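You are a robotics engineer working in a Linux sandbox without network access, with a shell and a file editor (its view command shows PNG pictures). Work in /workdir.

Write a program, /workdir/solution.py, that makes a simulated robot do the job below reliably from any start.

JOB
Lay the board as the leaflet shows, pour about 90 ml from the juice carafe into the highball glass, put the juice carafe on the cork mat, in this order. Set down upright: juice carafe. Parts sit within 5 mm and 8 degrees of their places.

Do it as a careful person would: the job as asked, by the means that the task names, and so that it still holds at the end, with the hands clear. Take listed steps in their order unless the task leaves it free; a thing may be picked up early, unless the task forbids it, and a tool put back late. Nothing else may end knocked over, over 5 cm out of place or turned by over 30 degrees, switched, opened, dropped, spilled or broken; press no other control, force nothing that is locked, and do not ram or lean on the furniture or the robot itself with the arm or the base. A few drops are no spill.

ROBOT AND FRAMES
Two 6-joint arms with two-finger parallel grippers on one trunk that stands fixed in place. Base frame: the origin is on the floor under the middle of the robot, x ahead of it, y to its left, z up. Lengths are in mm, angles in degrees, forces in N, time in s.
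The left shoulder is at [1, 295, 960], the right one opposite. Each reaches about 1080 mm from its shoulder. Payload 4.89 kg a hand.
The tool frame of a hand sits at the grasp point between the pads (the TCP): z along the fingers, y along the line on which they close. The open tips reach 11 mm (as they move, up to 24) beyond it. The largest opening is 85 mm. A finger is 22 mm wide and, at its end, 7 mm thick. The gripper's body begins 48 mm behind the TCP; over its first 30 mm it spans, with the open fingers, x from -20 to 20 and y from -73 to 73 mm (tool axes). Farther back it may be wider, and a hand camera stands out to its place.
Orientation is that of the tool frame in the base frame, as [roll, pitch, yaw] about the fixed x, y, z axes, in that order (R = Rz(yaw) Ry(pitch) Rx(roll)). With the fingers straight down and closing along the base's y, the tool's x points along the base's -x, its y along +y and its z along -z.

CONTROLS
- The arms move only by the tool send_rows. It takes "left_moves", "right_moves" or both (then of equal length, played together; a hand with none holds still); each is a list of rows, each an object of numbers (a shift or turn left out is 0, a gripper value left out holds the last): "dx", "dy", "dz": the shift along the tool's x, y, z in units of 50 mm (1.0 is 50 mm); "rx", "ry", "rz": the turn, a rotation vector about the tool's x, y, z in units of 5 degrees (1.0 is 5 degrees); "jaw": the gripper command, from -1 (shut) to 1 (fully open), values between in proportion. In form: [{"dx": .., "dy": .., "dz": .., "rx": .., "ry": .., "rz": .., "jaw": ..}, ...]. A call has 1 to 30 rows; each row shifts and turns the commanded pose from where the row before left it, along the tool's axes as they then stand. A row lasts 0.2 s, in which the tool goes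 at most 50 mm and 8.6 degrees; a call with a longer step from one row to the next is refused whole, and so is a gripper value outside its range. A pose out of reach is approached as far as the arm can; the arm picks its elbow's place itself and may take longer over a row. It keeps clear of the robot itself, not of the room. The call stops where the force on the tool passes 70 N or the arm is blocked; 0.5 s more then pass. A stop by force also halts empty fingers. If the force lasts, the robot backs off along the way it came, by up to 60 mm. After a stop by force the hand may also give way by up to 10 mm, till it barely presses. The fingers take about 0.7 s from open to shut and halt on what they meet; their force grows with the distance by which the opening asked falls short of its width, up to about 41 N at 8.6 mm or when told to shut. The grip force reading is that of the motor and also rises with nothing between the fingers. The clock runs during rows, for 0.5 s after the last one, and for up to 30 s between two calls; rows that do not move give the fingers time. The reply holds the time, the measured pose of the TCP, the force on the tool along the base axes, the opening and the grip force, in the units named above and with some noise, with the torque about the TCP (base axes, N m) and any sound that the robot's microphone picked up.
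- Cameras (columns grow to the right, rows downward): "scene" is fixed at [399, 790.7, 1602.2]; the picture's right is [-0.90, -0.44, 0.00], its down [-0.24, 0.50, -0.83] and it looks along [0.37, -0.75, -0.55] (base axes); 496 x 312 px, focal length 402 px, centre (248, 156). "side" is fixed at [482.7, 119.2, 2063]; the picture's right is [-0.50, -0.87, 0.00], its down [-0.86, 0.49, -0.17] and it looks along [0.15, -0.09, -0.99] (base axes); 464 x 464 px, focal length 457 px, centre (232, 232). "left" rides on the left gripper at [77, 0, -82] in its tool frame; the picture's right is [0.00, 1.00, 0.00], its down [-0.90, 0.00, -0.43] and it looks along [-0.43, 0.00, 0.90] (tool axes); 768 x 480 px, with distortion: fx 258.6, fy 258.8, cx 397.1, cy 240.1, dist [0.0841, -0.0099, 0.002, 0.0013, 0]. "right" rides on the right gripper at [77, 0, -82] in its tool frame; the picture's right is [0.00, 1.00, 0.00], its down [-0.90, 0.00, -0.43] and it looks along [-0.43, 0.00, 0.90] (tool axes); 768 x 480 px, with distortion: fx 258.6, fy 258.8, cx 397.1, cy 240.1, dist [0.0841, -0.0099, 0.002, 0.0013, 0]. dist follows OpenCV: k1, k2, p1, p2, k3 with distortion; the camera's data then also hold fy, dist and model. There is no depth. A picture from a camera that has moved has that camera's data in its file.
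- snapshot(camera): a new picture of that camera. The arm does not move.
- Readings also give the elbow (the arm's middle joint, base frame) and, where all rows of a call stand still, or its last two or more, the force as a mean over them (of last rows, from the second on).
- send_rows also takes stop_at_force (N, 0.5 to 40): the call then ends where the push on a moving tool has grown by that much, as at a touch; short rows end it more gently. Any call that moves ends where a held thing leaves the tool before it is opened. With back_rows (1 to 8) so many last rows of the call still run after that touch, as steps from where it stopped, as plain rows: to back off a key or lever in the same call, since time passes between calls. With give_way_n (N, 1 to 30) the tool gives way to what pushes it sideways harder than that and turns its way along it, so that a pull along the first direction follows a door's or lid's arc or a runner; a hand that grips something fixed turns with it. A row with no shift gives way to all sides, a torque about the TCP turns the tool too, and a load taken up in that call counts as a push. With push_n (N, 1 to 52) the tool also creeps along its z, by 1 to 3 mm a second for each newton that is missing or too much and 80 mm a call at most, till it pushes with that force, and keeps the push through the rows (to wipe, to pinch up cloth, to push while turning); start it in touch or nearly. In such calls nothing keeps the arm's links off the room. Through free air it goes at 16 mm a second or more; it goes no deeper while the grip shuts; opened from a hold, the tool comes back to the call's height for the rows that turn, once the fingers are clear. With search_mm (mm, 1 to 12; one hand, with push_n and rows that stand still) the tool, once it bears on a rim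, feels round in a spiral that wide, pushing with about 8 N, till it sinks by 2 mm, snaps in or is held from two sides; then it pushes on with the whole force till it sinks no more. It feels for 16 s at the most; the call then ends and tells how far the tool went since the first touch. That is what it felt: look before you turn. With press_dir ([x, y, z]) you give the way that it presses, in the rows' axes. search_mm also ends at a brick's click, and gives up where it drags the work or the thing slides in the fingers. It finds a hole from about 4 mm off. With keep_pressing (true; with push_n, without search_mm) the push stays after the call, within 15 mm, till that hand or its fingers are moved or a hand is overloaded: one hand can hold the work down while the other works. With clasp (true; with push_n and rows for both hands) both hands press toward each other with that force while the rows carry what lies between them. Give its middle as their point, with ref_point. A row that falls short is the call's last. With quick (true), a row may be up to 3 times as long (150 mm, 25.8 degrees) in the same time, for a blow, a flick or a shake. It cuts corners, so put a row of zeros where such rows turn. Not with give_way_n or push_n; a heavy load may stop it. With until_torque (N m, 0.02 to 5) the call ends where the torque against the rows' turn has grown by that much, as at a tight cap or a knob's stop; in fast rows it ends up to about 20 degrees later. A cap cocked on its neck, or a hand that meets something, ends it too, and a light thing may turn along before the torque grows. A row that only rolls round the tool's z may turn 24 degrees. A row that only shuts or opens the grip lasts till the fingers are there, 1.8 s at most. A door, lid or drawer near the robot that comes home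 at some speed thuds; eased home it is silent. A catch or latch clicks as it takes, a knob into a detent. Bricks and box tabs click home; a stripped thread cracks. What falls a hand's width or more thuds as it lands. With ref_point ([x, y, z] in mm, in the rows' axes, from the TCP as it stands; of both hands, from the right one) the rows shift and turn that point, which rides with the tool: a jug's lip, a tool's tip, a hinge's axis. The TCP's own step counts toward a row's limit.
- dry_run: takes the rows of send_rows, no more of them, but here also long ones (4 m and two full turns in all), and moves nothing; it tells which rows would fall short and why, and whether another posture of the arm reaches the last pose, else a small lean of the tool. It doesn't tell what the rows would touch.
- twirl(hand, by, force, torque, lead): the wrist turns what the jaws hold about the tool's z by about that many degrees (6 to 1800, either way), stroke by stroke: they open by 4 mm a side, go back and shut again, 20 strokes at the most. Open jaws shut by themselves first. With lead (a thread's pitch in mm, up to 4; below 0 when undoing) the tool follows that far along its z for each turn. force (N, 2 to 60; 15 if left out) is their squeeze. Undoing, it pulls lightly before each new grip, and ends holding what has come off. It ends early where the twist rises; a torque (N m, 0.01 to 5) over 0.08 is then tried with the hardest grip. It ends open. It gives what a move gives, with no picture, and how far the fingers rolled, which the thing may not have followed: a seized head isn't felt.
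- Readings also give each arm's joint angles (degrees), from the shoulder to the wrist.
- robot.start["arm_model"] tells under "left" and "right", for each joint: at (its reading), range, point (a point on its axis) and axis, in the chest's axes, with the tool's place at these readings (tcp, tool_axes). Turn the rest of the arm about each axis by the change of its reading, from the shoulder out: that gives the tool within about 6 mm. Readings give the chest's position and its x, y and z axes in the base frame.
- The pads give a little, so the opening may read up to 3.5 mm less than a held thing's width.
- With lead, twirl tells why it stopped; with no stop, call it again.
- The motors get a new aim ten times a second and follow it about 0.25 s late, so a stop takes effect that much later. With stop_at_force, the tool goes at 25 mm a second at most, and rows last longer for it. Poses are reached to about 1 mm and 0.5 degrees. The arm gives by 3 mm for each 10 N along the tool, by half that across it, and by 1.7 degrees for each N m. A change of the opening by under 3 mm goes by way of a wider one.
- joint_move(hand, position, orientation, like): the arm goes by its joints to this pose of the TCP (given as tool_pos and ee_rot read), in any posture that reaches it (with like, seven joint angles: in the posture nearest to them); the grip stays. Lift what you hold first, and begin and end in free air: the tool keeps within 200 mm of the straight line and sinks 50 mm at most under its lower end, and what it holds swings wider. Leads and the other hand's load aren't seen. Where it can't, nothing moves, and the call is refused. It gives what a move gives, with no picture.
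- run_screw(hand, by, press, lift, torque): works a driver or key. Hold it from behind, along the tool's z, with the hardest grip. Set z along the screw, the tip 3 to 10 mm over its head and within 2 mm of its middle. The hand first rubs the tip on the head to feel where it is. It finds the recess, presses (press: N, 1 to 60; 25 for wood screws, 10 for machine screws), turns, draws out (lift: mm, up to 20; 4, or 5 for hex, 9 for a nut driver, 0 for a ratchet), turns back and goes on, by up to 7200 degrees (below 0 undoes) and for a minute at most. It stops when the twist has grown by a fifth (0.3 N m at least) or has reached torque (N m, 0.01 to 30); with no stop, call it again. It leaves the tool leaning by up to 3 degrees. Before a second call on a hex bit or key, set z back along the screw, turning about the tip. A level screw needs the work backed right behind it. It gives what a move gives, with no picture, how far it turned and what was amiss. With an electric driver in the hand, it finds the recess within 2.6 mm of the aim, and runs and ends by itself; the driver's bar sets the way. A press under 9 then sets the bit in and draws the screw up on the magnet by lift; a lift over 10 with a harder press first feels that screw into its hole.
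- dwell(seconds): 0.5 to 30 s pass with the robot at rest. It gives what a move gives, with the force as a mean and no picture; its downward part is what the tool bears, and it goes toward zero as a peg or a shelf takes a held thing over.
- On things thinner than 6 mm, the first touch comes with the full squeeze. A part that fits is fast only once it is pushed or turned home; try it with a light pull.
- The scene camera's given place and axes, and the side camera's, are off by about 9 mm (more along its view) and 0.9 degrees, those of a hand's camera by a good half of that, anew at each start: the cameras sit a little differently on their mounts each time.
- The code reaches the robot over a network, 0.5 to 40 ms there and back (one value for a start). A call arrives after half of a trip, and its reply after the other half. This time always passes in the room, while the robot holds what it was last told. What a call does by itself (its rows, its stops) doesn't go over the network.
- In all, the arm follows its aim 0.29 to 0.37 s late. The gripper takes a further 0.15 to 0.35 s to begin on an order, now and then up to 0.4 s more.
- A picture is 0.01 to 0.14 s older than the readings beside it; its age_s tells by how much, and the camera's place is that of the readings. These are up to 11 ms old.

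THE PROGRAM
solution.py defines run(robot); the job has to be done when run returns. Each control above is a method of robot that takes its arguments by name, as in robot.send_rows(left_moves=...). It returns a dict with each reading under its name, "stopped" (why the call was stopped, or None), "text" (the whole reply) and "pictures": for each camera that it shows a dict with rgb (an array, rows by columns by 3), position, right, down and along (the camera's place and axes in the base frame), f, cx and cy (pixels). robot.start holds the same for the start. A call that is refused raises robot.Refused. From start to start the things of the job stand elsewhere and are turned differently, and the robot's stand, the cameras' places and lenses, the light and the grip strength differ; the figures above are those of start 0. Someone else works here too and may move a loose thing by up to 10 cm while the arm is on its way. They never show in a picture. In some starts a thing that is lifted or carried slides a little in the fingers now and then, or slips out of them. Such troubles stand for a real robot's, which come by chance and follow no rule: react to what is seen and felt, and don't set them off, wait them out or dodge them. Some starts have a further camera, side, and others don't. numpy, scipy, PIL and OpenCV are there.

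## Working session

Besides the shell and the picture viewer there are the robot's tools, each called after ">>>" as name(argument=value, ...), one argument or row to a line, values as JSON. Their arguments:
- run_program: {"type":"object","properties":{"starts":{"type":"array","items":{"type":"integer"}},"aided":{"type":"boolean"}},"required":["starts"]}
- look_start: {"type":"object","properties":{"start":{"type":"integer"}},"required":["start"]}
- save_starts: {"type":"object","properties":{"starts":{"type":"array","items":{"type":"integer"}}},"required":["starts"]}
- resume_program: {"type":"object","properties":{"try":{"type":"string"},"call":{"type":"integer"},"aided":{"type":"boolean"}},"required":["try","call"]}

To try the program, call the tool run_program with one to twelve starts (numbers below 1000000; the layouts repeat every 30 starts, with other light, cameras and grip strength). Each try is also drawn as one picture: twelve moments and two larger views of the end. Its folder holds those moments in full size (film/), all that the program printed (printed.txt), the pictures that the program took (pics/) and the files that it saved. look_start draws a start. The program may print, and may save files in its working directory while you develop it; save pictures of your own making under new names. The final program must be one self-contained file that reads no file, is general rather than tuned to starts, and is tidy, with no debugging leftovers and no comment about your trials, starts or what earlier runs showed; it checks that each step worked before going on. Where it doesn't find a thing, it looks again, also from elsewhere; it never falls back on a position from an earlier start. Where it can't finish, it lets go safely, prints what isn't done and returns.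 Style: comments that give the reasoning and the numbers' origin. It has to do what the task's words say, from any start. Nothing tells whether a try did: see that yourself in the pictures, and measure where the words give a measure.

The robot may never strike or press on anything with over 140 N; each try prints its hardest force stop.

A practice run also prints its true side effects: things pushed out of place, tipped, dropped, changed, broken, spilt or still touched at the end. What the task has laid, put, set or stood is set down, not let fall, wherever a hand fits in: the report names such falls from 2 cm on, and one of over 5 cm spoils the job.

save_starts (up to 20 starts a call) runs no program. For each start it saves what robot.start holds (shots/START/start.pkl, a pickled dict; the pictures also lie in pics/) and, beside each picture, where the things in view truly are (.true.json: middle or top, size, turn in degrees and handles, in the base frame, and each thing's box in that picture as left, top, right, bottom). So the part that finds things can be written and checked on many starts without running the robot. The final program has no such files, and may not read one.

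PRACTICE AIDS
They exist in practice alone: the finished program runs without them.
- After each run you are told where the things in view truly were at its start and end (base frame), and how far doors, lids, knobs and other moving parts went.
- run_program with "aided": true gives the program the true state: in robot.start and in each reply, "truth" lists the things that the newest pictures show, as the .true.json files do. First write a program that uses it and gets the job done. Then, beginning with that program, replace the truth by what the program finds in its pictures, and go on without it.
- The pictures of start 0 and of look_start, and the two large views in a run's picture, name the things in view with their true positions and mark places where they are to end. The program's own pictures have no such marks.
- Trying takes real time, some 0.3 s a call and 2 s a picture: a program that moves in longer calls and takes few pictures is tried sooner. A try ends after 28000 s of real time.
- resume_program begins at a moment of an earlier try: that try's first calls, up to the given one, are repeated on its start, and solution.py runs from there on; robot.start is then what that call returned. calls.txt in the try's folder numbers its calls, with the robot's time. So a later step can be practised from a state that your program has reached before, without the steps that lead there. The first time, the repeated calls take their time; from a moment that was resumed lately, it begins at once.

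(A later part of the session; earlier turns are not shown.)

```bash
cd /workdir && cat dev/parts/7_*
```

```text
# ---------------------------------------------------------------- choosing a grip

# width: what the fingers read on the thing; before, squeeze, after: the openings asked on the way
# in, to hold (about 5 N for each mm short) and to let go; height: where the pads take it; below:
# how far under that they may reach; lift: what takes it clear of the board, the pan or a rim.
Hold = namedtuple("Hold", "width before squeeze after height below lift tilts")
HOLDS = {
    "glass": Hold(58.8, 85, 0, 76, 123, 20, 40, (0, -15, 15, -30, 30, -45, 45)),
    "carafe": Hold(57.8, 85, 0, 78, 119, 20, 40, (0, -30, 30, -45, 45)),
    "ramekin": Hold(50.8, 70, 0, 62, 22, 14, 40, (0, -15, 15, -30, 30, -45, 45)),
    "cup": Hold(53.5, 68, 0, 64, 34, 8, 10, (0, -15, 15, -30, 30, -45, 45)),
    "cube": Hold(27.9, 48, 23, 33, 20, 9, 42, (0, -10, 15, 30, 42, -38, -50, -58)),
    "wedge": Hold(21.9, 38, 16.5, 32, 28.5, 8.5, 40, (0, -15, 15, -30, 30, -40, 40)),
    "lying wedge": Hold(56.0, 68, 53.5, 66, 2.0, 1.5, 55, (0, -12, 12)),
    "straw": Hold(7.6, 22, 3, 16, 0, 6.5, 40, (0, -10, 10, -20, 20)),
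    "lying straw": Hold(7.6, 24, 3, 16, 0, 3.2, 40, (0, -8, 8)),
}
STAND_OFF = 70.0                 # from here the camera sees the thing past the fingertips
CAMERA_ON_TOOL = (77.0, 0.0, -82.0)
TIGHT = 2.0                      # a plan that costs more is worth a detour
Grip = namedtuple("Grip", "hold pose cost")     # the tool's pose in the thing's frame
Plan = namedtuple("Plan", "cost hand grip symmetry goal")


def is_lying(kind, pose):
    """Whether the wedge is on its side, or the straw off its rest."""
    if kind == "straw":
        return abs(pose[2, 3] - COUNTER - STRAW_ON_REST) > 0.5
    return kind == "wedge" and pose[2, 2] < 0.7


def pinch(hold, tilt):
    """The tool over a point that its pads are to take, tilted about the line they close on."""
    off_middle = np.clip(tilt / 8, -4, 4) * (hold.below < 10)      # toward the pads' lower corner
    depth = (hold.below - (PAD_HALF - abs(off_middle)) * sin(abs(tilt))) / cos(tilt)
    return leaning((tilt, 0), 0) @ shift(-off_middle, 0, depth - tip_reach(hold.width))


@lru_cache(maxsize=None)
def grips_of(kind, lying=False):
    hold = HOLDS["lying " * lying + kind]
    if kind == "straw":         # off its middle, the knuckles pass the glass more easily
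        frames = [(shift(x), abs(x) / 100) for x in (0, -14, 14, -28, 28)]
    elif lying:                 # only by its two tips; the faces slope away from the pads
        frames = [(turn("x", WEDGE_LYING) @ placed(0, 3, hold.height, yaw), 0) for yaw in (90, -90)]
    elif kind == "carafe":      # no pad may lie on the spout
        frames = [(placed(0, 0, hold.height, yaw + back), (yaw / 120) ** 2)
                  for yaw in (0, -20, 20, -40, 40, -56, 56) for back in (0, 180)]
    else:
        frames = [(shift(z=hold.height), 0)]
    return [Grip(hold, frame @ pinch(hold, tilt), cost + 0.3 * (tilt / max(hold.tilts)) ** 2)
            for frame, cost in frames for tilt in hold.tilts]


def symmetries(kind, lying=False):
    """The turns by which a grip may go round a thing, each with its cost."""
    if kind == "straw":
        return [(turn("z", yaw) @ turn("x", roll), 1 - cos(roll)) for yaw in (0, 180)
                for roll in ((0,) if lying else range(-36, 37, 6))]
    if kind == "cube":          # ice is slippery: the shutting pads turn it square to themselves
        return [(turn("z", yaw + askew), (askew / 32) ** 2) for yaw in range(0, 360, 90)
                for askew in range(-32, 33, 8)]
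    step = 360 if lying else {"carafe": 360, "wedge": 180}.get(kind, 15)
    return [(turn("z", yaw), 0.0) for yaw in range(0, 360, step)]


def backed(pose, distance=STAND_OFF):
    return pose @ shift(z=-distance)


def cheapest(plans, count):
    return sorted(plans, key=lambda plan: plan[0])[:count]


class Planner:
    """Chooses hand and grip. A destination is a function of both that lists (cost, goal)."""

    def __init__(self, room):
        self.room = room

    def in_and_out(self, hand, tools, opening, lift, near, things):
        """The cost of coming to each tool pose along the fingers, and of rising from it."""
        tools = np.reshape(tools, (-1, 4, 4))
        costs = self.room.crowding(hand, tools, opening, None, near, things)
        fits = costs < np.inf
        passed = ([backed(tools[fits], back) for back in (15, 35, STAND_OFF)]
                  + [raised(tools[fits], part * lift) for part in (0.5, 1)])
        on_way = self.room.crowding(hand, passed, opening, None, near, things)
        costs[fits] = np.maximum(costs[fits], on_way.reshape(len(passed), -1).max(0))
        return costs

    def reaching(self, hand, thing, pose, tools, hold):
        """The cost of taking the thing from a pose, with the tool at each of these."""
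        there, others = Thing(thing.kind, pose), self.room.besides(thing)
        under = [each for each in others
                 if each.kind in ("board", "mat") and ground(pose[:3, 3], [each]) > COUNTER]
        return self.in_and_out(hand, tools, hold.before, hold.lift, [there, *under], [there, *others])

    def takes(self, thing, pose):
        """All ways to take the thing from a pose, as plans without a goal."""
        lying = bool(is_lying(thing.kind, pose))
        ways = list(product(grips_of(thing.kind, lying), symmetries(thing.kind, lying)))
        tools = [pose @ symmetry @ grip.pose for grip, (symmetry, _) in ways]
        return [Plan(cost + grip.cost + askew, hand, grip, symmetry, None) for hand in HANDS
                for cost, (grip, (symmetry, askew))
                in zip(self.reaching(hand, thing, pose, tools, ways[0][0].hold), ways) if cost < np.inf]

    def onto(self, thing, goals, near=()):
        """The destination that sets the thing down at any one of the goals."""
        def destination(hand, grip):
            costs = self.in_and_out(hand, np.array(goals) @ grip.pose, grip.hold.after, grip.hold.lift,
                                    near, self.room.besides(thing))
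            return [(cost, goal) for cost, goal in zip(costs, goals) if cost < np.inf]
        return destination

    def direct(self, thing, pose, destination, known=None):
        """The best plan for one hand to take the thing from this pose to the destination."""
        known, plans, others = {} if known is None else known, [], self.room.besides(thing)
        for plan in self.takes(thing, pose):
            key, yaw = (plan.hand, id(plan.grip)), yaw_of(pose @ plan.symmetry)
            if key not in known:
                known[key] = [(cost, goal, yaw_of(goal)) for cost, goal in destination(plan.hand, plan.grip)]
            options = [(plan.cost + cost + abs(wrapped(there - yaw)) / 900, goal) for cost, goal, there in known[key]]
            plans += [plan._replace(cost=cost, goal=goal) for cost, goal in cheapest(options, 2)]

        def hidden(plan):       # the part of the thing that the camera could not see on the way in
            eye = apply(backed(pose @ plan.symmetry @ plan.grip.pose), CAMERA_ON_TOOL)
            points = apply(raised(pose, 3), SURFACE[thing.kind])
            return np.any([each.hides(points, eye) for each in others], 0).mean()

        for _, plan in cheapest([(plan.cost + hidden(plan), plan) for plan in cheapest(plans, 40)], 12):
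            load, hold = Thing(thing.kind, pose, np.linalg.inv(plan.grip.pose)), plan.grip.hold
            ends = [raised(end @ plan.grip.pose, hold.lift) for end in (pose @ plan.symmetry, plan.goal)]
            if self.room.route(plan.hand, *ends, hold.width, load, others, alone=True):
                return plan
        return None

    def free_spots(self, thing, lying, toward, count):
        """Poses on bare counter, in roomy spots near a point, where the thing could wait."""
        spots, bare = self.room.bare
        space = np.min([bare] + [each.distance(spots) for each in self.room.besides(thing)], 0)
        space -= min(length(SURFACE[thing.kind][:, :2]).max(), 45)
        worth = np.where(space > 22, np.minimum(space, 70) - length(spots[:, :2] - toward) / 4, -np.inf)
        rest = shift(z=STRAW_R) if thing.kind == "straw" else turn("x", -WEDGE_LYING * lying)
        poses = []
        for _ in range(count):
            spot = spots[worth.argmax()]
            if worth.max() > -np.inf and ground(spot, self.room.things) == COUNTER:
                poses += [placed(*spot, yaw) @ rest for yaw in range(0, 360, 30)]
            worth[length(spots - spot) < 110] = -np.inf

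        def fits(pose):         # the straw is longer than the spot is wide
            points = apply(pose, SURFACE[thing.kind])
            return (bare[length(points[:, None, :2] - spots[:, :2]).argmin(1)].min() > 20 and
                    min(each.distance(points).min() for each in self.room.besides(thing)) > 15)
        return [pose for pose in poses if fits(pose)]

    def waiting_spots(self, thing, destination):
        """Poses before the robot from which the thing could go on, each with that cost."""
        both_reach = np.mean(list(self.room.arms.base.values()), 0)[:2] + (500, 0)
        spots = self.free_spots(thing, is_lying(thing.kind, thing.pose), both_reach, 4)
        known, distinct = {}, SYMMETRY.get(thing.kind, 30)
        onward = [(self.direct(thing, spot, destination, known), spot)
                  for spot in spots if (yaw_of(spot) + 1) % 360 < distinct]
        return [(plan.cost, spot) for plan, spot in onward if plan]

    def halfway(self, thing, spots):
        """The best plan that leaves the thing at one of the waiting spots; its cost is the whole way's."""
        def destination(hand, grip):
            turns = [turn("z", yaw) for yaw in range(0, 360, SYMMETRY.get(thing.kind, 30))]
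            goals = [(onward, spot @ each) for onward, spot in spots for each in turns]
            costs = self.in_and_out(hand, [goal @ grip.pose for _, goal in goals], grip.hold.after,
                                    grip.hold.lift, (), self.room.besides(thing))
            return [(cost + onward, goal) for cost, (onward, goal) in zip(costs, goals) if cost < np.inf]
        return self.direct(thing, thing.pose, destination)

    def out_of_the_way(self, neighbour, thing):
        """The plan that moves a neighbour by 35 mm, unturned, to where it least hinders the thing."""
        here, options = neighbour.pose, []
        for aside in ring(35, 0, 12):
            neighbour.pose = shift(*aside) @ here
            if min(each.distance(neighbour.surface()).min() for each in self.room.besides(neighbour)) > 6:
                options += [(plan.cost, aside) for plan in cheapest(self.takes(thing, thing.pose), 1)]
        neighbour.pose = here
        plans = []
        for (gain, aside), plan in product(cheapest(options, 3), cheapest(self.takes(neighbour, here), 8)):
            onto = self.onto(neighbour, [shift(*aside) @ here @ plan.symmetry])
            plans += [plan._replace(cost=plan.cost + cost + gain, goal=goal)
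                      for cost, goal in onto(plan.hand, plan.grip)]
        return min(plans, key=lambda plan: plan.cost, default=None)
```

```bash
cd /workdir && cat dev/parts/8_*
```

```text
# ---------------------------------------------------------------- the job

STEPS = {                        # in their order: the thing that is handled, and what is asked
    "glass": ("glass", "the highball glass into its recess"),
    "ice": ("cube", "the ice cubes into the glass"),
    "wedge": ("wedge", "the orange wedge onto the rim"),
    "ramekin": ("ramekin", "the ramekin into its recess"),
    "straw": ("straw", "the straw into the groove"),
    "juice": ("carafe", "90 ml of juice into the glass"),
    "carafe": ("carafe", "the carafe onto the cork mat"),
}
PATIENCE = 14                    # parts of a step, failed or not, that one thing may take

LIP_SHORT, LIP_OVER = 19.0, 14.0     # the lip pours from here, short of the glass's axis and over its rim
# The carafe's tilt against the level of the juice that stays in it.
TILTS, LEVELS = (59.0, 74.0, 84.0), (92.0, 52.0, 25.0)
ML_PER_MM = np.pi * CARAFE_BORE ** 2 / 1000


def pouring(mouth, tilt):
    """The carafe at a tilt; mouth is the middle of the glass's rim, x the way the juice goes.

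    Till the juice nears the lip, the carafe keeps higher and farther back, clear of the glass."""
    early = max(56.0 - tilt, 0.0)
    lip = shift(-LIP_SHORT - early ** 2 / 70, 0, LIP_OVER + min(1.2 * early, 40.0))
    return mouth @ lip @ turn("y", tilt) @ shift(-SPOUT, 0, -ROUND["carafe"][1])


def cost_of(plans):
    return min((plan.cost for plan in plans if plan), default=np.inf)


class Job:
    def __init__(self, robot):
        self.arms = Arms(robot)
        self.room = Room(self.arms)
        self.eyes = Eyes(self.room)
        self.planner = Planner(self.room)
        self.holds, self.shifted, self.foreseen = {}, Counter(), set()
        self.full_level, self.poured = None, 0.0

    # ---- where things belong

    def places(self, kind):
        """What the thing goes on, and the poses there that are equally right."""
        around = [turn("z", yaw) for yaw in range(0, 360, 180 if kind in ("wedge", "straw") else 15)]
        base = self.room.the({"cube": "glass", "wedge": "glass", "carafe": "mat"}.get(kind, "board"))
        if kind == "wedge":
            place = on_rim(base, yaw_of(self.room.the("board").pose) + 180)
        else:
            # The fingers do not fit into the glass: a cube is let go 10 mm into its mouth.
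            place = base.pose @ shift(*{"glass": (*GLASS_SEAT, SEAT), "ramekin": (*RAMEKIN_SEAT, SEAT),
                                        "straw": (*GROOVE, SEAT + STRAW_R), "carafe": (0, 0, MAT[2]),
                                        "cube": (0, 0, ROUND["glass"][1] - 10)}[kind])
        return base, [place @ each for each in around]

    def in_place(self, thing):
        pose, place = thing.pose, self.places(thing.kind)[1][0]
        askew = abs(wrapped(yaw_of(pose) - yaw_of(place), 180)) * (thing.kind not in ROUND)
        return thing.in_hand is None and length(pose[:3, 3] - place[:3, 3]) < 4.0 and askew < 6.0

    def done(self, step):
        if step == "ice":
            return self.eyes.expected["cube"] == 0
        if step == "juice":
            return self.poured > POUR_ML - 7
        return self.in_place(self.room.the(step))

    def destination(self, thing):
        if thing.kind == "wedge" and thing.in_hand is None and is_lying("wedge", thing.pose):
            return self.to_other_hand(thing)
        if thing.kind == "carafe" and not self.done("juice"):
            return self.over_glass(thing)
        base, goals = self.places(thing.kind)
        return self.planner.onto(thing, goals, [base])

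    # ---- taking and letting go

    def grip(self, hand):
        return Grip(self.holds[hand], np.linalg.inv(self.room.held[hand].in_hand), 0.0)

    def holding(self, hand, hold):
        opening = self.arms.opening(hand)
        return max(hold.width - 3.5, hold.squeeze + 0.8) < opening < hold.width + 3.5

    def check_load(self, hand):
        """Take a picture, and see from it how the load sits: it may have slid in the fingers."""
        view, kind = self.eyes.snap(hand), self.room.held[hand].kind
        if not self.holding(hand, self.holds[hand]):
            raise Failed(f"the {kind} left the fingers")
        # A cube has room to spare in the glass's mouth, however it sits.
        if kind != "cube" and not self.eyes.sees_load(hand, view, self.holds[hand].height * UP):
            print(f"The {kind} does not show well in the fingers.")
        return view

    def take(self, hand, thing, grip):
        """Shut the fingers on the thing."""
        self.arms.jaws(hand, grip.hold.squeeze)
        self.arms.rest(hand, 1)
        if not self.holding(hand, grip.hold):
            found = self.arms.opening(hand)
            self.arms.jaws(hand, grip.hold.before)
            self.arms.move(hand, [backed(self.arms.aim[hand])], GENTLE)
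            raise Failed(f"the fingers shut to {found:.0f} mm, which is not the {thing.kind}")
        self.room.held[hand], self.holds[hand] = thing, grip.hold
        thing.in_hand = np.linalg.inv(grip.pose)

    def let_go(self, hand):
        thing, self.room.held[hand] = self.room.held[hand], None
        thing.pose, thing.in_hand = self.arms.pose(hand) @ thing.in_hand, None
        self.arms.jaws(hand, self.holds[hand].after)
        self.arms.move(hand, [backed(self.arms.aim[hand])], GENTLE)

    def pick(self, thing, plan):
        arms, room, eyes, hand, hold = self.arms, self.room, self.eyes, plan.hand, plan.grip.hold
        room.park(other(hand))
        arms.jaws(hand, hold.before)
        room.go(hand, backed(thing.pose @ plan.symmetry @ plan.grip.pose))
        eyes.confirm(thing, hand, eyes.snap(hand))
        tool = thing.pose @ plan.symmetry @ plan.grip.pose
        if self.planner.reaching(hand, thing, thing.pose, tool, hold)[0] == np.inf:
            raise Failed(f"the {thing.kind} lies otherwise than the grip was chosen for")
        arms.move(hand, [backed(tool, STAND_OFF - 10)], GENTLE)
        if arms.feel(hand, tool, 5.0, 3.0) and length(between(arms.pose(hand), tool)[:3, 3]) > 2.5:
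            arms.move(hand, [backed(tool)], GENTLE)
            eyes.search(thing, hand)
            raise Failed(f"the fingers met something on their way round the {thing.kind}")
        self.take(hand, thing, plan.grip)
        arms.move(hand, [raised(arms.aim[hand], hold.lift)], (7.0, 3.0))

    def choose(self, hand, destination):
        """The goal of the destination that suits the hand best, with the grip that it has."""
        thing, grip, here = self.room.held[hand], self.grip(hand), self.arms.aim[hand]
        options = [(cost + steps_between(here, goal @ grip.pose, QUICK) / 80, goal)
                   for cost, goal in destination(hand, grip)]
        for _, goal in cheapest(options, 8):
            if self.room.route(hand, here, raised(goal @ grip.pose, grip.hold.lift), grip.hold.width, thing):
                return goal
        return None

    def carry_over(self, hand, goal):
        self.room.go(hand, raised(goal @ self.grip(hand).pose, self.holds[hand].lift))
        return self.check_load(hand)

    def set_aside(self, hand, spot=None):
        """Stand what the hand holds on the bare counter."""
        arms, thing, hold = self.arms, self.room.held[hand], self.holds[hand]
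        if spot is None:
            spots = self.planner.free_spots(thing, hold is HOLDS["lying wedge"], arms.aim[hand][:2, 3], 5)
            spot = self.choose(hand, self.planner.onto(thing, spots)) if spots else None
        if spot is None:
            raise Failed(f"there is no free spot for the {thing.kind}")
        self.carry_over(hand, spot)
        tool = spot @ self.grip(hand).pose
        arms.move(hand, [raised(tool, min(hold.lift, 20))], GENTLE)
        arms.feel(hand, raised(tool, -5))
        self.let_go(hand)
        thing.pose = spot
        self.eyes.confirm(thing, hand, self.eyes.snap(hand))

    def lower(self, hand, goal):
        """Lower the load onto its place; if it lands on an edge, try a little to each side."""
        arms, thing = self.arms, self.room.held[hand]
        # How far over its place a thing can first touch, and how high it may be let go: with the
        # straw the fingertips meet the board first, and with a wedge that has rolled, the rim.
        edge, slack = {"wedge": (NOTCH, 10.0), "cube": (10.0, 3.0), "straw": (10.0, 14.0),
                       "carafe": (6.0, 8.0)}.get(thing.kind, (BOARD[2] - SEAT, 4.0))
        sides = ([(x, 0, 0) for x in (2.5, -2.5, 5, -5)] if thing.kind == "wedge"
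                 else [*ring(2.2, 0, 6), *ring(4.4, 0, 10)])
        for aside in [(0, 0, 0), *sides]:
            tool = goal @ shift(*aside) @ self.grip(hand).pose
            arms.move(hand, [raised(tool, edge + 12)], GENTLE)
            touched = arms.feel(hand, raised(tool, 0 if thing.kind == "cube" else -6))
            self.check_load(hand)
            height = (arms.pose(hand) @ thing.in_hand)[2, 3] - goal[2, 3]
            if height < slack and (touched or thing.kind == "cube"):
                return
            arms.move(hand, [raised(tool, edge + 12)], GENTLE)
            if not touched:
                break
        arms.move(hand, [raised(tool, self.holds[hand].lift)], GENTLE)
        raise Failed(f"the {thing.kind} ended {height:.0f} mm over its place")

    def put(self, hand):
        """Set what the hand holds on its place, and see that it is there."""
        room, eyes, thing = self.room, self.eyes, self.room.held[hand]
        base, goal = self.places(thing.kind)[0], self.choose(hand, self.destination(thing))
        if goal is None:
            return self.set_aside(hand)
        on_base = between(base.pose, goal)
        eyes.confirm(base, hand, self.carry_over(hand, goal))
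        self.lower(hand, base.pose @ on_base)
        self.let_go(hand)
        thing.pose = base.pose @ on_base
        if thing.kind == "cube":    # it was let go inside the mouth, and cannot jam in the glass
            room.things.remove(thing)
            eyes.expected["cube"] -= 1
            eyes.confirm(base, hand, eyes.snap(hand))
        else:
            eyes.confirm(thing, hand, eyes.snap(hand))

    # ---- a wedge that lies on its side

    def to_other_hand(self, thing):
        """The destination that holds a lying wedge up for the other hand to take by its peel."""
        def destination(hand, grip):
            inward = -np.sign(self.arms.base[hand][1])
            tools = [placed(x, -inward * y, COUNTER + z, inward * yaw) @ leaning((lean, 0), 0)
                     for x, y, z, yaw, lean in product((480, 580), (-40, 40), (200,), (70, 90), (40, 55))]
            costs = self.planner.in_and_out(hand, tools, grip.hold.after, 0, (), self.room.besides(thing))
            goals = [tool @ np.linalg.inv(grip.pose) for tool in tools]
            takers = self.takers(other(hand), thing)
            options = [(cost + self.receiving(other(hand), takers, goal, tool)[0], raised(goal, -grip.hold.lift))
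                       for cost, goal, tool in zip(costs, goals, tools)]
            return [option for option in options if option[0] < np.inf]
        return destination

    def takers(self, hand, thing):
        """The grips by the peel with which this hand can seat the wedge, each with that cost."""
        base, goals = self.places("wedge")
        onto = self.planner.onto(thing, goals, [base])
        return [Grip(grip.hold, symmetry @ grip.pose, grip.cost + cost) for grip in grips_of("wedge")
                for cost, _ in cheapest(onto(hand, grip), 1) for symmetry, _ in symmetries("wedge")]

    def receiving(self, hand, grips, wedge, giver):
        """The cost and the grip with which the hand best takes the wedge from the giving tool."""
        if not grips:
            return np.inf, None
        tools = [wedge @ grip.pose for grip in grips]
        opening = HOLDS["wedge"].before
        gaps = self.room.gap_between_arms(hand, tools, opening, giver, HOLDS["lying wedge"].after)
        costs = self.planner.in_and_out(hand, tools, opening, 0, (), self.room.besides(self.room.the("wedge")))
        costs = np.where(gaps > 3, costs + [grip.cost for grip in grips], np.inf)
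        return costs.min(), grips[costs.argmin()]

    def hand_over(self, giver):
        arms, room, taker, thing = self.arms, self.room, other(giver), self.room.held[giver]
        goal = self.choose(giver, self.to_other_hand(thing))
        if goal is None:
            return self.set_aside(giver)
        own_view = self.carry_over(giver, goal)
        wedge = arms.pose(giver) @ thing.in_hand
        cost, grip = self.receiving(taker, self.takers(taker, thing), wedge, arms.aim[giver])
        if cost == np.inf:
            raise Failed("the wedge has swung out of the other hand's reach")
        arms.jaws(taker, grip.hold.before)
        room.go(taker, backed(wedge @ grip.pose))
        self.eyes.sees_load(giver, self.eyes.snap(taker), self.holds[giver].height * UP)
        tool = arms.pose(giver) @ thing.in_hand @ grip.pose
        arms.move(taker, [backed(tool, 30)], GENTLE)
        arms.feel(taker, tool, 5.0, 3.0)
        self.take(taker, thing, grip)
        room.held[giver] = None
        arms.jaws(giver, 76)
        for hand in (giver, taker):
            arms.move(hand, [backed(arms.aim[hand], 50)], GENTLE)
        room.park(giver)

    # ---- pouring

    def over_glass(self, thing):
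        """The destination that stands the carafe beside the glass, where it can tip to pour."""
        glass, away = self.room.the("glass"), yaw_of(self.room.the("board").pose) + 180
        # The carafe keeps 70 degrees or more from the wedge's side of the rim.
        mouths = [placed(*glass.pose[:3, 3] + ROUND["glass"][1] * UP, away + off) for off in range(-110, 111, 10)]
        mat, on_mat = self.places("carafe")

        def destination(hand, grip):
            if grip.pose[0, 2] < -0.1 or grip.pose[0, 0] > 0:   # the hand and its camera stay behind
                return []
            load = Thing("carafe", thing.pose, np.linalg.inv(grip.pose))
            costs = np.max([self.room.crowding(hand, [pouring(mouth, tilt) @ grip.pose for mouth in mouths],
                                               grip.hold.width, load, [glass], self.room.besides(thing))
                            for tilt in (0, 25, 50, 65, 80)], 0)
            onward = min([TIGHT] + [cost for cost, _ in self.planner.onto(thing, on_mat, [mat])(hand, grip)])
            return [(cost + onward, raised(pouring(mouth, 0), -grip.hold.lift))
                    for cost, mouth in zip(costs, mouths) if cost < np.inf]
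        return destination

    def gauge(self, hand, mouth):
        """Hold the carafe plumb, and tell from its level how much has been poured."""
        self.arms.move(hand, [pouring(mouth, 0) @ self.grip(hand).pose], GENTLE)
        self.arms.rest(hand, 5)
        view = self.check_load(hand).of_load()
        level = juice_level(self.arms.pose(hand) @ self.room.held[hand].in_hand, view)
        if level is None:
            raise Failed("the level of the juice does not show")
        self.full_level = self.full_level or level
        self.poured = (self.full_level - level) * ML_PER_MM

    def tip(self, hand, mouth, first, second, step):
        tilts = np.linspace(first, second, int(abs(second - first) / step) + 2)[1:]
        why = self.arms.follow(hand, [pouring(mouth, tilt) @ self.grip(hand).pose for tilt in tilts])
        if why:
            self.arms.move(hand, [pouring(mouth, tilt) @ self.grip(hand).pose for tilt in (40, 20, 0)], GENTLE)
            raise Failed(f"the pour was stopped: {why}")

    def pour(self, hand):
        glass = self.room.the("glass")
        goal = self.choose(hand, self.over_glass(self.room.held[hand]))
        if goal is None:
            return self.set_aside(hand)
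        self.eyes.sees(glass, [self.carry_over(hand, goal)])
        mouth = placed(*glass.pose[:3, 3] + ROUND["glass"][1] * UP, yaw_of(goal))
        self.gauge(hand, mouth)
        if not self.done("juice"):
            last = np.interp(POUR_ML / ML_PER_MM - self.full_level, np.negative(LEVELS), TILTS)
            self.tip(hand, mouth, 0, 52, 3.0)
            self.check_load(hand)
            self.tip(hand, mouth, 52, last, 0.4)
            self.arms.rest(hand, 15)
            self.check_load(hand)
            self.tip(hand, mouth, last, 0, 3.0)
            self.check_load(hand)
            self.gauge(hand, mouth)
        print(f"Poured {self.poured:.0f} ml.")

    # ---- the steps in their order

    def relay(self, thing, plan):
        self.pick(thing, plan)
        self.set_aside(plan.hand, plan.goal)

    def fetch_forward(self, thing):
        """Move a thing to a better spot now if the garnished glass would box it in later."""
        room, planner, glass = self.room, self.planner, self.room.the("glass")
        now, glass.pose = glass.pose, self.places("glass")[1][0]
        garnish = [Thing("wedge", self.places("wedge")[1][0])] * (thing.kind not in ("cube", "wedge"))
        room.things += garnish
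        later = cost_of(planner.takes(thing, thing.pose))
        spots = later > TIGHT and planner.waiting_spots(thing, self.destination(thing))
        room.things, glass.pose = [each for each in room.things if each not in garnish], now
        plan = spots and planner.halfway(thing, spots)
        if cost_of([plan]) + 1.0 < later:
            self.relay(thing, plan)

    def fetch(self, kind):
        """Pick up a thing of that kind; if no grip takes it to its place, first make that possible."""
        room, planner = self.room, self.planner
        for thing in sorted(room.all(kind), key=lambda thing: length(thing.pose[:2, 3])):
            plan = planner.direct(thing, thing.pose, self.destination(thing))
            if cost_of([plan]) < TIGHT:
                return self.pick(thing, plan)
        takes = planner.takes(thing, thing.pose)
        for neighbour in room.besides(thing) if cost_of(takes) > TIGHT / 2 else []:
            # The cup is moved only once, so that it stays within 50 mm of its place.
            loose = neighbour.kind == "cube" or (neighbour.kind == "cup" and not self.shifted["cup"])
            if loose and neighbour.distance(thing.surface()).min() < 30:
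                aside = planner.out_of_the_way(neighbour, thing)
                if cost_of([aside]) + 1.0 < cost_of([plan]):
                    self.pick(neighbour, aside)
                    self.shifted[neighbour.kind] += 1
                    return self.set_aside(aside.hand, aside.goal)
        spots = takes and planner.waiting_spots(thing, self.destination(thing))
        halfway = spots and planner.halfway(thing, spots)
        if cost_of([halfway]) + 1.5 < cost_of([plan]):
            return self.relay(thing, halfway)
        if plan is None:
            raise Failed(f"no grip takes the {kind} to its place")
        return self.pick(thing, plan)

    def advance(self, step):
        """Do the next part of a step."""
        kind = STEPS[step][0]
        for hand, load in self.room.held.items():
            if load and load.kind != kind:
                return self.set_aside(hand)
            if load and self.holds[hand] is HOLDS["lying wedge"]:
                return self.hand_over(hand)
            if load:
                return self.pour(hand) if step == "juice" else self.put(hand)
        for thing in list(self.room.things) if step == "glass" else []:
            if thing.kind in ("cube", "wedge", "ramekin", "straw", "carafe") and thing not in self.foreseen:
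                self.fetch_forward(thing)
                self.foreseen.add(thing)
        return self.fetch(kind)

    def catch_up(self):
        """Notice a load that has slipped out, and find whatever is missing."""
        for hand, load in self.room.held.items():
            if load and not self.holding(hand, self.holds[hand]):
                self.let_go(hand)
                self.eyes.search(load, hand)
        if self.eyes.missing():
            for hand in filter(self.room.held.get, HANDS):
                self.set_aside(hand)
            self.eyes.survey()

    def work(self):
        tries, step = Counter(), "glass"
        while tries[step] < PATIENCE * (2 if step == "ice" else 1):
            tries[step] += 1
            try:
                self.catch_up()
                step = next((step for step in STEPS if not self.done(step)), None)
                if step is None:
                    return
                self.advance(step)
            except (Failed, self.arms.robot.Refused) as why:
                print(f"Once more: {why}.")
                self.arms.rest(HANDS[0], 4)

    def finish(self):
        for hand in HANDS:
            self.room.park(hand)


def run(robot):
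    job = Job(robot)
    job.work()
    job.finish()
```

```bash
cd /workdir && cat dev/logtail.py dev/lib.py dev/trace.py dev/ed.py dev/prune.py dev/inhand.py; ls runs | tail -30; df -h /workdir | tail -1
```

```text
# ======== development only: log of pictures, readings and truth
import pickle as _pickle, time as _time, traceback as _tb
class _Spy:
    def __init__(s, robot):
        s._r = robot; s.start = robot.start; s.Refused = robot.Refused; s.log = []; s.last = robot.start; s.n = 0
        s._keep('start', {}, robot.start)
    def _keep(s, name, kw, r):
        e = {k: v for k, v in r.items() if k not in ('pictures', 'text')}
        e['call'] = name; e['n'] = s.n; e['cpu'] = _time.process_time(); s.n += 1
        e['kw'] = {k: (len(v) if k.endswith('moves') else v) for k, v in kw.items()}
        e['rows'] = {k: v for k, v in kw.items() if k.endswith('moves')}
        if JOBS and name == 'snapshot':
            e['belief'] = [(t.kind, t.pose, t.in_hand) for t in JOBS[0].things]
            e['held'] = {h: t and (t.kind, t.in_hand) for h, t in JOBS[0].held.items()}
        e['where'] = [f.name for f in _tb.extract_stack()[:-2] if 'solution' in f.filename or f.filename.startswith('<')]
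        e['pictures'] = {c: dict(p, rgb=cv2.imencode('.png', p['rgb'])[1]) for c, p in (r.get('pictures') or {}).items() if name in ('start', 'snapshot')}
        s.log.append(e); s.last = r
    def __getattr__(s, name):
        def call(**kw):
            r = getattr(s._r, name)(**kw); s._keep(name, kw, r); return r
        return call
JOBS = []
_init = Room.__init__
def _init2(s, *a): _init(s, *a); JOBS.append(s)
Room.__init__ = _init2
_print = print
def print(*a):
    SPY.log.append(dict(call='print', n=SPY.n - 1, text=' '.join(map(str, a)), kw={}, where=[]))
    if sum(e['call'] == 'print' for e in SPY.log) > 12: raise KeyboardInterrupt
    _print('[%d]' % (SPY.n - 1), *a)
_run = run
def run(robot):
    global SPY
    SPY = spy = _Spy(robot); t = _time.time()
    try: _run(spy)
    except KeyboardInterrupt: pass
    finally:
        _pickle.dump(spy.log, open('log.pkl', 'wb'))
        _print('real %.0f cpu %.0f sim %.0f calls %d' % (_time.time() - t, _time.process_time(), [e['time'] for e in spy.log if 'time' in e][-1], spy.n))
import glob,sys,pickle,time,os
sys.path.insert(0,'/workdir/dev')
for _f in sorted(glob.glob('/workdir/dev/parts/*.py')): exec(compile(open(_f).read(),_f,'exec'))
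np.set_printoptions(suppress=True,precision=2,linewidth=180)
from mont import mont
from truth import truth
KINDS={'serving board':'board','highball glass':'glass','large ice cube':'cube','notched orange wedge':'wedge','almond ramekin':'ramekin','copper straw':'straw','juice carafe':'carafe','cork mat':'mat','ice pan':'pan','rocks glass':'tumbler','garnish cup':'cup','straw rest':'rest','drink leaflet':'leaflet'}
def start(s): return pickle.load(open(f'/workdir/shots/{s}/start.pkl','rb'))
def tool_of(d,h):
    T=shift(*d[h+'_tool_pos']); T[:3,:3]=Rotation.from_euler('xyz',d[h+'_ee_rot'],degrees=True).as_matrix(); return T
def true_pose(t):
    k=KINDS.get(t['name']); c=np.array(t.get('centre',t.get('top')),float); yaw=t['yaw']
    if k=='mat': return placed(c[0],c[1],945,yaw)
    if k=='straw': return placed(*c,yaw)
    if k=='wedge': return placed(*c,yaw)@turn('x',-69 if t['tilt']>50 else 0)@shift(z=-15.5)
    if k=='leaflet': return placed(c[0],c[1],945,yaw+90)@shift(-98.6)
    if k=='carafe': yaw-=90
    return placed(c[0],c[1],t['foot_top_z'][0],yaw)
def true_things(T): return [Thing(KINDS[t['name']],true_pose(t)) for t in T if t['name'] in KINDS and not (t['name']=='cork mat' and 'top' not in t)]
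def rundir(s,run=None): return sorted(glob.glob('/workdir/runs/%s_start%d'%('*' if run is None else '%03d'%run,s)))[-1]
def readlog(d):
    L=pickle.load(open(d+'/log.pkl','rb'))
    return L
def dec(p): return dict(p,rgb=cv2.imdecode(p['rgb'],1))
class Log:
    def __init__(s,d,cal=True):
        s.dir=d; s.L=L=readlog(d); st=L[0]
        s.cams={n:Camera(dec(p),tool_of(st,n) if n in HANDS else None) for n,p in st['pictures'].items()}
        s.first=[View(s.cams[n],dec(p)) for n,p in st['pictures'].items()]
        a=work_area(s.first); s.area=a[np.minimum(length(a-[60,420,960]),length(a-[60,-420,960]))<REACH]
        s.views=[]; last=st; s.things=[]
        for e in L[1:]:
            if e['call']!='snapshot': last=e if 'left_width' in e else last; continue
            n,p=list(e['pictures'].items())[0]
            v=View(s.cams[n],dec(p),tool_of(last,n) if n in HANDS else None,last.get(n+'_width',85.)); s.views.append(v); META[v]=dict(name=n,read=last,truth=e.get('truth',[]),where=e['where'],n=e['n'],note=e.get('note'))
        s.survey=[]
        for v in s.views:
            if 'sweep' not in META[v]['where']: break
            s.survey.append(v)
        for T in [st.get('truth',[])]+[META[v]['truth'] for v in s.survey]:
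            for t in true_things(T):
                if not any(o.kind==t.kind and apart(o.pose,t.pose)<10 for o in s.things): s.things.append(t)
        for h in HANDS:
            s.cams[h].balance([v.rgb for v in s.survey if v.camera is s.cams[h]])
        s.flip=False
        if cal:
            f=d+'/cal.pkl'
            if not os.path.exists(f):
                r=calibrate(s.survey,s.area); pickle.dump(({h:s.cams[h].error for h in HANDS},r),open(f,'wb'))
            m,s.res=pickle.load(open(f,'rb'))
            for h in HANDS: s.cams[h].error=m[h]
            for t in s.things:
                if t.kind=='wedge' and t.pose[2,2]<.9:
                    c=apply(t.pose,(0,0,15.5)); alt=shift(*c)@turn('z',180)@shift(*-c)@t.pose
                    if fit('wedge',alt,s.survey,(),(.3,)).score>fit('wedge',t.pose,s.survey,(),(.3,)).score: t.pose=alt; s.flip=True
import weakref
META=weakref.WeakKeyDictionary()
def bgr(v): return v.rgb[:,:,::-1].copy()
def err(kind,pose,true):
    d=pose[:3,3]-true[:3,3]; a=wrapped(yaw_of(pose)-yaw_of(true),180 if kind=='wedge' and true[2,2]>.9 else SYMMETRY[kind]) if kind in SYMMETRY else 0
    return np.r_[d,a]
SURV=(60,61,62,63,64,65,66,67,71,73,76,81)
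def pmap(f,xs):
    import multiprocessing as mp
    cv2.setNumThreads(0)
    with mp.get_context('fork').Pool(2,maxtasksperchild=1) as p: return p.map(f,xs,1)

def overlay(v,kind,poses,size=240,mm=110):
    c=apply(poses[0],SURFACE[kind].mean(0)); px=v.pixels(c); k=size/mm*length(v.eye()-c)/258*(v.local(c)[2]/length(v.eye()-c))
    im=cv2.warpAffine(np.uint8(np.clip(bgr(v)/np.exp(v.camera.white[::-1])*190,0,255)),np.array([[k,0,size/2-k*px[0]],[0,k,size/2-k*px[1]]]),(size,size),flags=cv2.INTER_CUBIC)
    for P,col in zip(poses,((0,200,0),(255,0,0),(0,0,255))):
        for f,pts,_ in marks_of(kind,apply(np.linalg.inv(P),v.eye())):
            if f=='edge':
                for q in (v.pixels(apply(P,pts.mean(1)))-px)*k+size/2: cv2.circle(im,tuple(q.round().astype(int).tolist()),1,col,-1)
    return im
def nearest(views,kind,pose,n=2):
    S=apply(pose,SURFACE[kind]); return sorted([v for v in views if v.at(v.free,S).mean()>.6],key=lambda v:length(v.eye()-S.mean(0)))[:n]
def layout(s): return [Thing(k,p.copy()) for k,p in pickle.load(open('/workdir/dev/layouts.pkl','rb'))[s%30]]
def planview(things,size=330):
    im=np.full((size*750//1150,size,3),255,np.uint8); k=size/1150
    for t in things:
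        for part in PARTS[t.kind]:
            P=apply(t.pose,part); q=np.int32(np.c_[(600-P[:,1])*k,(1150-P[:,0])*k]*8)
            cv2.polylines(im,[cv2.convexHull(q)],True,{'wedge':(0,120,255),'cube':(255,0,0),'straw':(0,0,200),'carafe':(200,0,200),'glass':(0,160,0)}.get(t.kind,(70,70,70)),1,cv2.LINE_AA,3)
    return im
exec(open('/workdir/dev/lib.py').read())
s=int(sys.argv[1]); a,b=int(sys.argv[2]),int(sys.argv[3]); kinds=sys.argv[4].split(',') if len(sys.argv)>4 else []
L=readlog(rundir(s,int(os.environ['RUN']) if 'RUN' in os.environ else None)); h='left'
for e in L:
    if e['call']=='print':
        if a<=e['n']<=b: print('   >>',e['text'])
        continue
    for H in HANDS:
        if H+'_moves' in e['kw'] or e['kw'].get('camera')==H: h=H
    if not a<=e['n']<=b: continue
    o='%d %s '%(e['n'],'/'.join(w for w in e['where'] if w not in('<module>','run','work','send','follow','step','_run_code','_run_module_code','run_path','_run_module_as_main','call'))[-34:])
    if e['call']=='snapshot':
        o+='SNAP'
        for t in true_things(e.get('truth',[])):
            if t.kind in kinds and (t.kind!='cube' or apart(t.pose,P)<120): o+=' %s%s y%.0f'%(t.kind,t.pose[:3,3].round(1),yaw_of(t.pose))
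    elif h+'_tool_pos' in e:
        P=tool_of(e,h); ly=lean_and_yaw(P)
        o+='%s%s t%.0f %s l%.0f y%.0f w%.1f g%.0f F%s'%(h[0].upper(),e['kw'].get(h+'_moves',''),e['time'],P[:3,3].round(1),length(ly[0]),ly[1],e[h+'_width'],e[h+'_gripper_force'],np.round(e[h+'_ft_force'],1))
        if e.get('stopped'): o+=' STOP '+e['stopped'][:70]
        if e.get('heard'): o+=' HEARD %s'%e['heard']
    print(' '.join(o.split()))
def edit(p,*pairs):
    p='/workdir/dev/parts/'+p+'.py'; s=open(p).read()
    for a,b in pairs:
        if isinstance(a,tuple):
            assert s.count(a[0])==1,(p,a[0],s.count(a[0]))
            i=s.index(a[0]); j=s.index(a[1],i) if a[1] else len(s); s=s[:i]+b+s[j:]
        else:
            assert s.count(a)==1,(p,a,s.count(a)); s=s.replace(a,b)
    open(p,'w').write(s)
# drop repeated snapshots (same pose, same place in the program) from logs, and the pics folders
exec(open('/workdir/dev/lib.py').read())
import shutil
for d in sorted(glob.glob('/workdir/runs/%03d_*'%int(sys.argv[1]))):
    shutil.rmtree(d+'/pics',ignore_errors=True)
    L=readlog(d); seen=[]; last=L[0]; out=[]; k=0
    for e in L:
        if e['call']!='snapshot':
            if 'left_width' in e: last=e
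            if e['call']!='start': e['pictures']={}
            out.append(e); continue
        n=list(e['pictures'])[0]; P=tool_of(last,n) if n in HANDS else np.eye(4); key=(n,tuple(e['where'][-3:]),round(sum(sum(t.get('centre',[0])) for t in e.get('truth',[]))/20))
        if any(a==key and steps_between(P,Q,(6,3))<1 for a,Q in seen): continue
        seen.append((key,P)); out.append(e); k+=1
    pickle.dump(out,open(d+'/log.pkl','wb')); print(d,k)
exec(open('/workdir/dev/lib.py').read())
def centre(t): return np.array(t.get('centre',t.get('top')),float)
for d in sorted(glob.glob('/workdir/runs/%03d_*'%int(sys.argv[1]))):
    L=[e for e in readlog(d) if e['call']!='print']; prev={}; pos={}
    for e in L:
        if 'left_width' not in e or not e.get('truth'): continue
        held=[]
        for h in HANDS:
            P=tool_of(e,h)
            c=[t for t in e['truth'] if t['name'] in KINDS and KINDS[t['name']] in HOLDS and length(centre(t)-P[:3,3])<(70 if KINDS[t['name']] in('glass','carafe') else 45)]
            c=sorted(c,key=lambda t:abs(e[h+'_width']-HOLDS[KINDS[t['name']]].width) if not (KINDS[t['name']]=='wedge' and e[h+'_width']>50) else 2)
            if e[h+'_gripper_force']<8 or not c: prev.pop(h,None); continue
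            t=c[0]; held.append(t); q=apply(np.linalg.inv(P),centre(t)); q=np.r_[q,t['tilt'],wrapped(t['yaw']-lean_and_yaw(P)[1])]
            if h in prev and prev[h][0]==t['name'] and (length((q-prev[h][1])[:3])>2.2 or (abs(q[3]-prev[h][1][3])>2 and 'tip' not in e['where'] and 'hand_over' not in e['where'])): print(d[-9:],e['n'],e['where'][-5:-2],KINDS[t['name']],'slid',(q-prev[h][1]).round(1),'w',e[h+'_width'],e.get('stopped') and 'STOP')
            prev[h]=(t['name'],q)
        for t in e['truth']:
            k=KINDS.get(t['name'])
            if k in('cube','mat',None): continue
            if k in pos and t not in held and length(centre(t)-pos[k][0])>3: print(d[-9:],e['n'],e['where'][-5:-2],k,'moved',(centre(t)-pos[k][0]),'yaw',wrapped(t['yaw']-pos[k][2]),'since',pos[k][1])
            pos[k]=(centre(t),e['n'],t['yaw'])
008_start18
009_start18
010_start18
011_start30
011_start31
011_start32
011_start33
012_start60
012_start61
012_start62
012_start63
012_start64
012_start65
012_start66
012_start67
012_start71
012_start73
012_start76
012_start81
013_start60
013_start61
013_start62
013_start63
014_start60
015_start61
015_start63
015_start64
015_start66
015_start67
015_start73
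/dev/vda        252G  2.9G   79G   4% /
```

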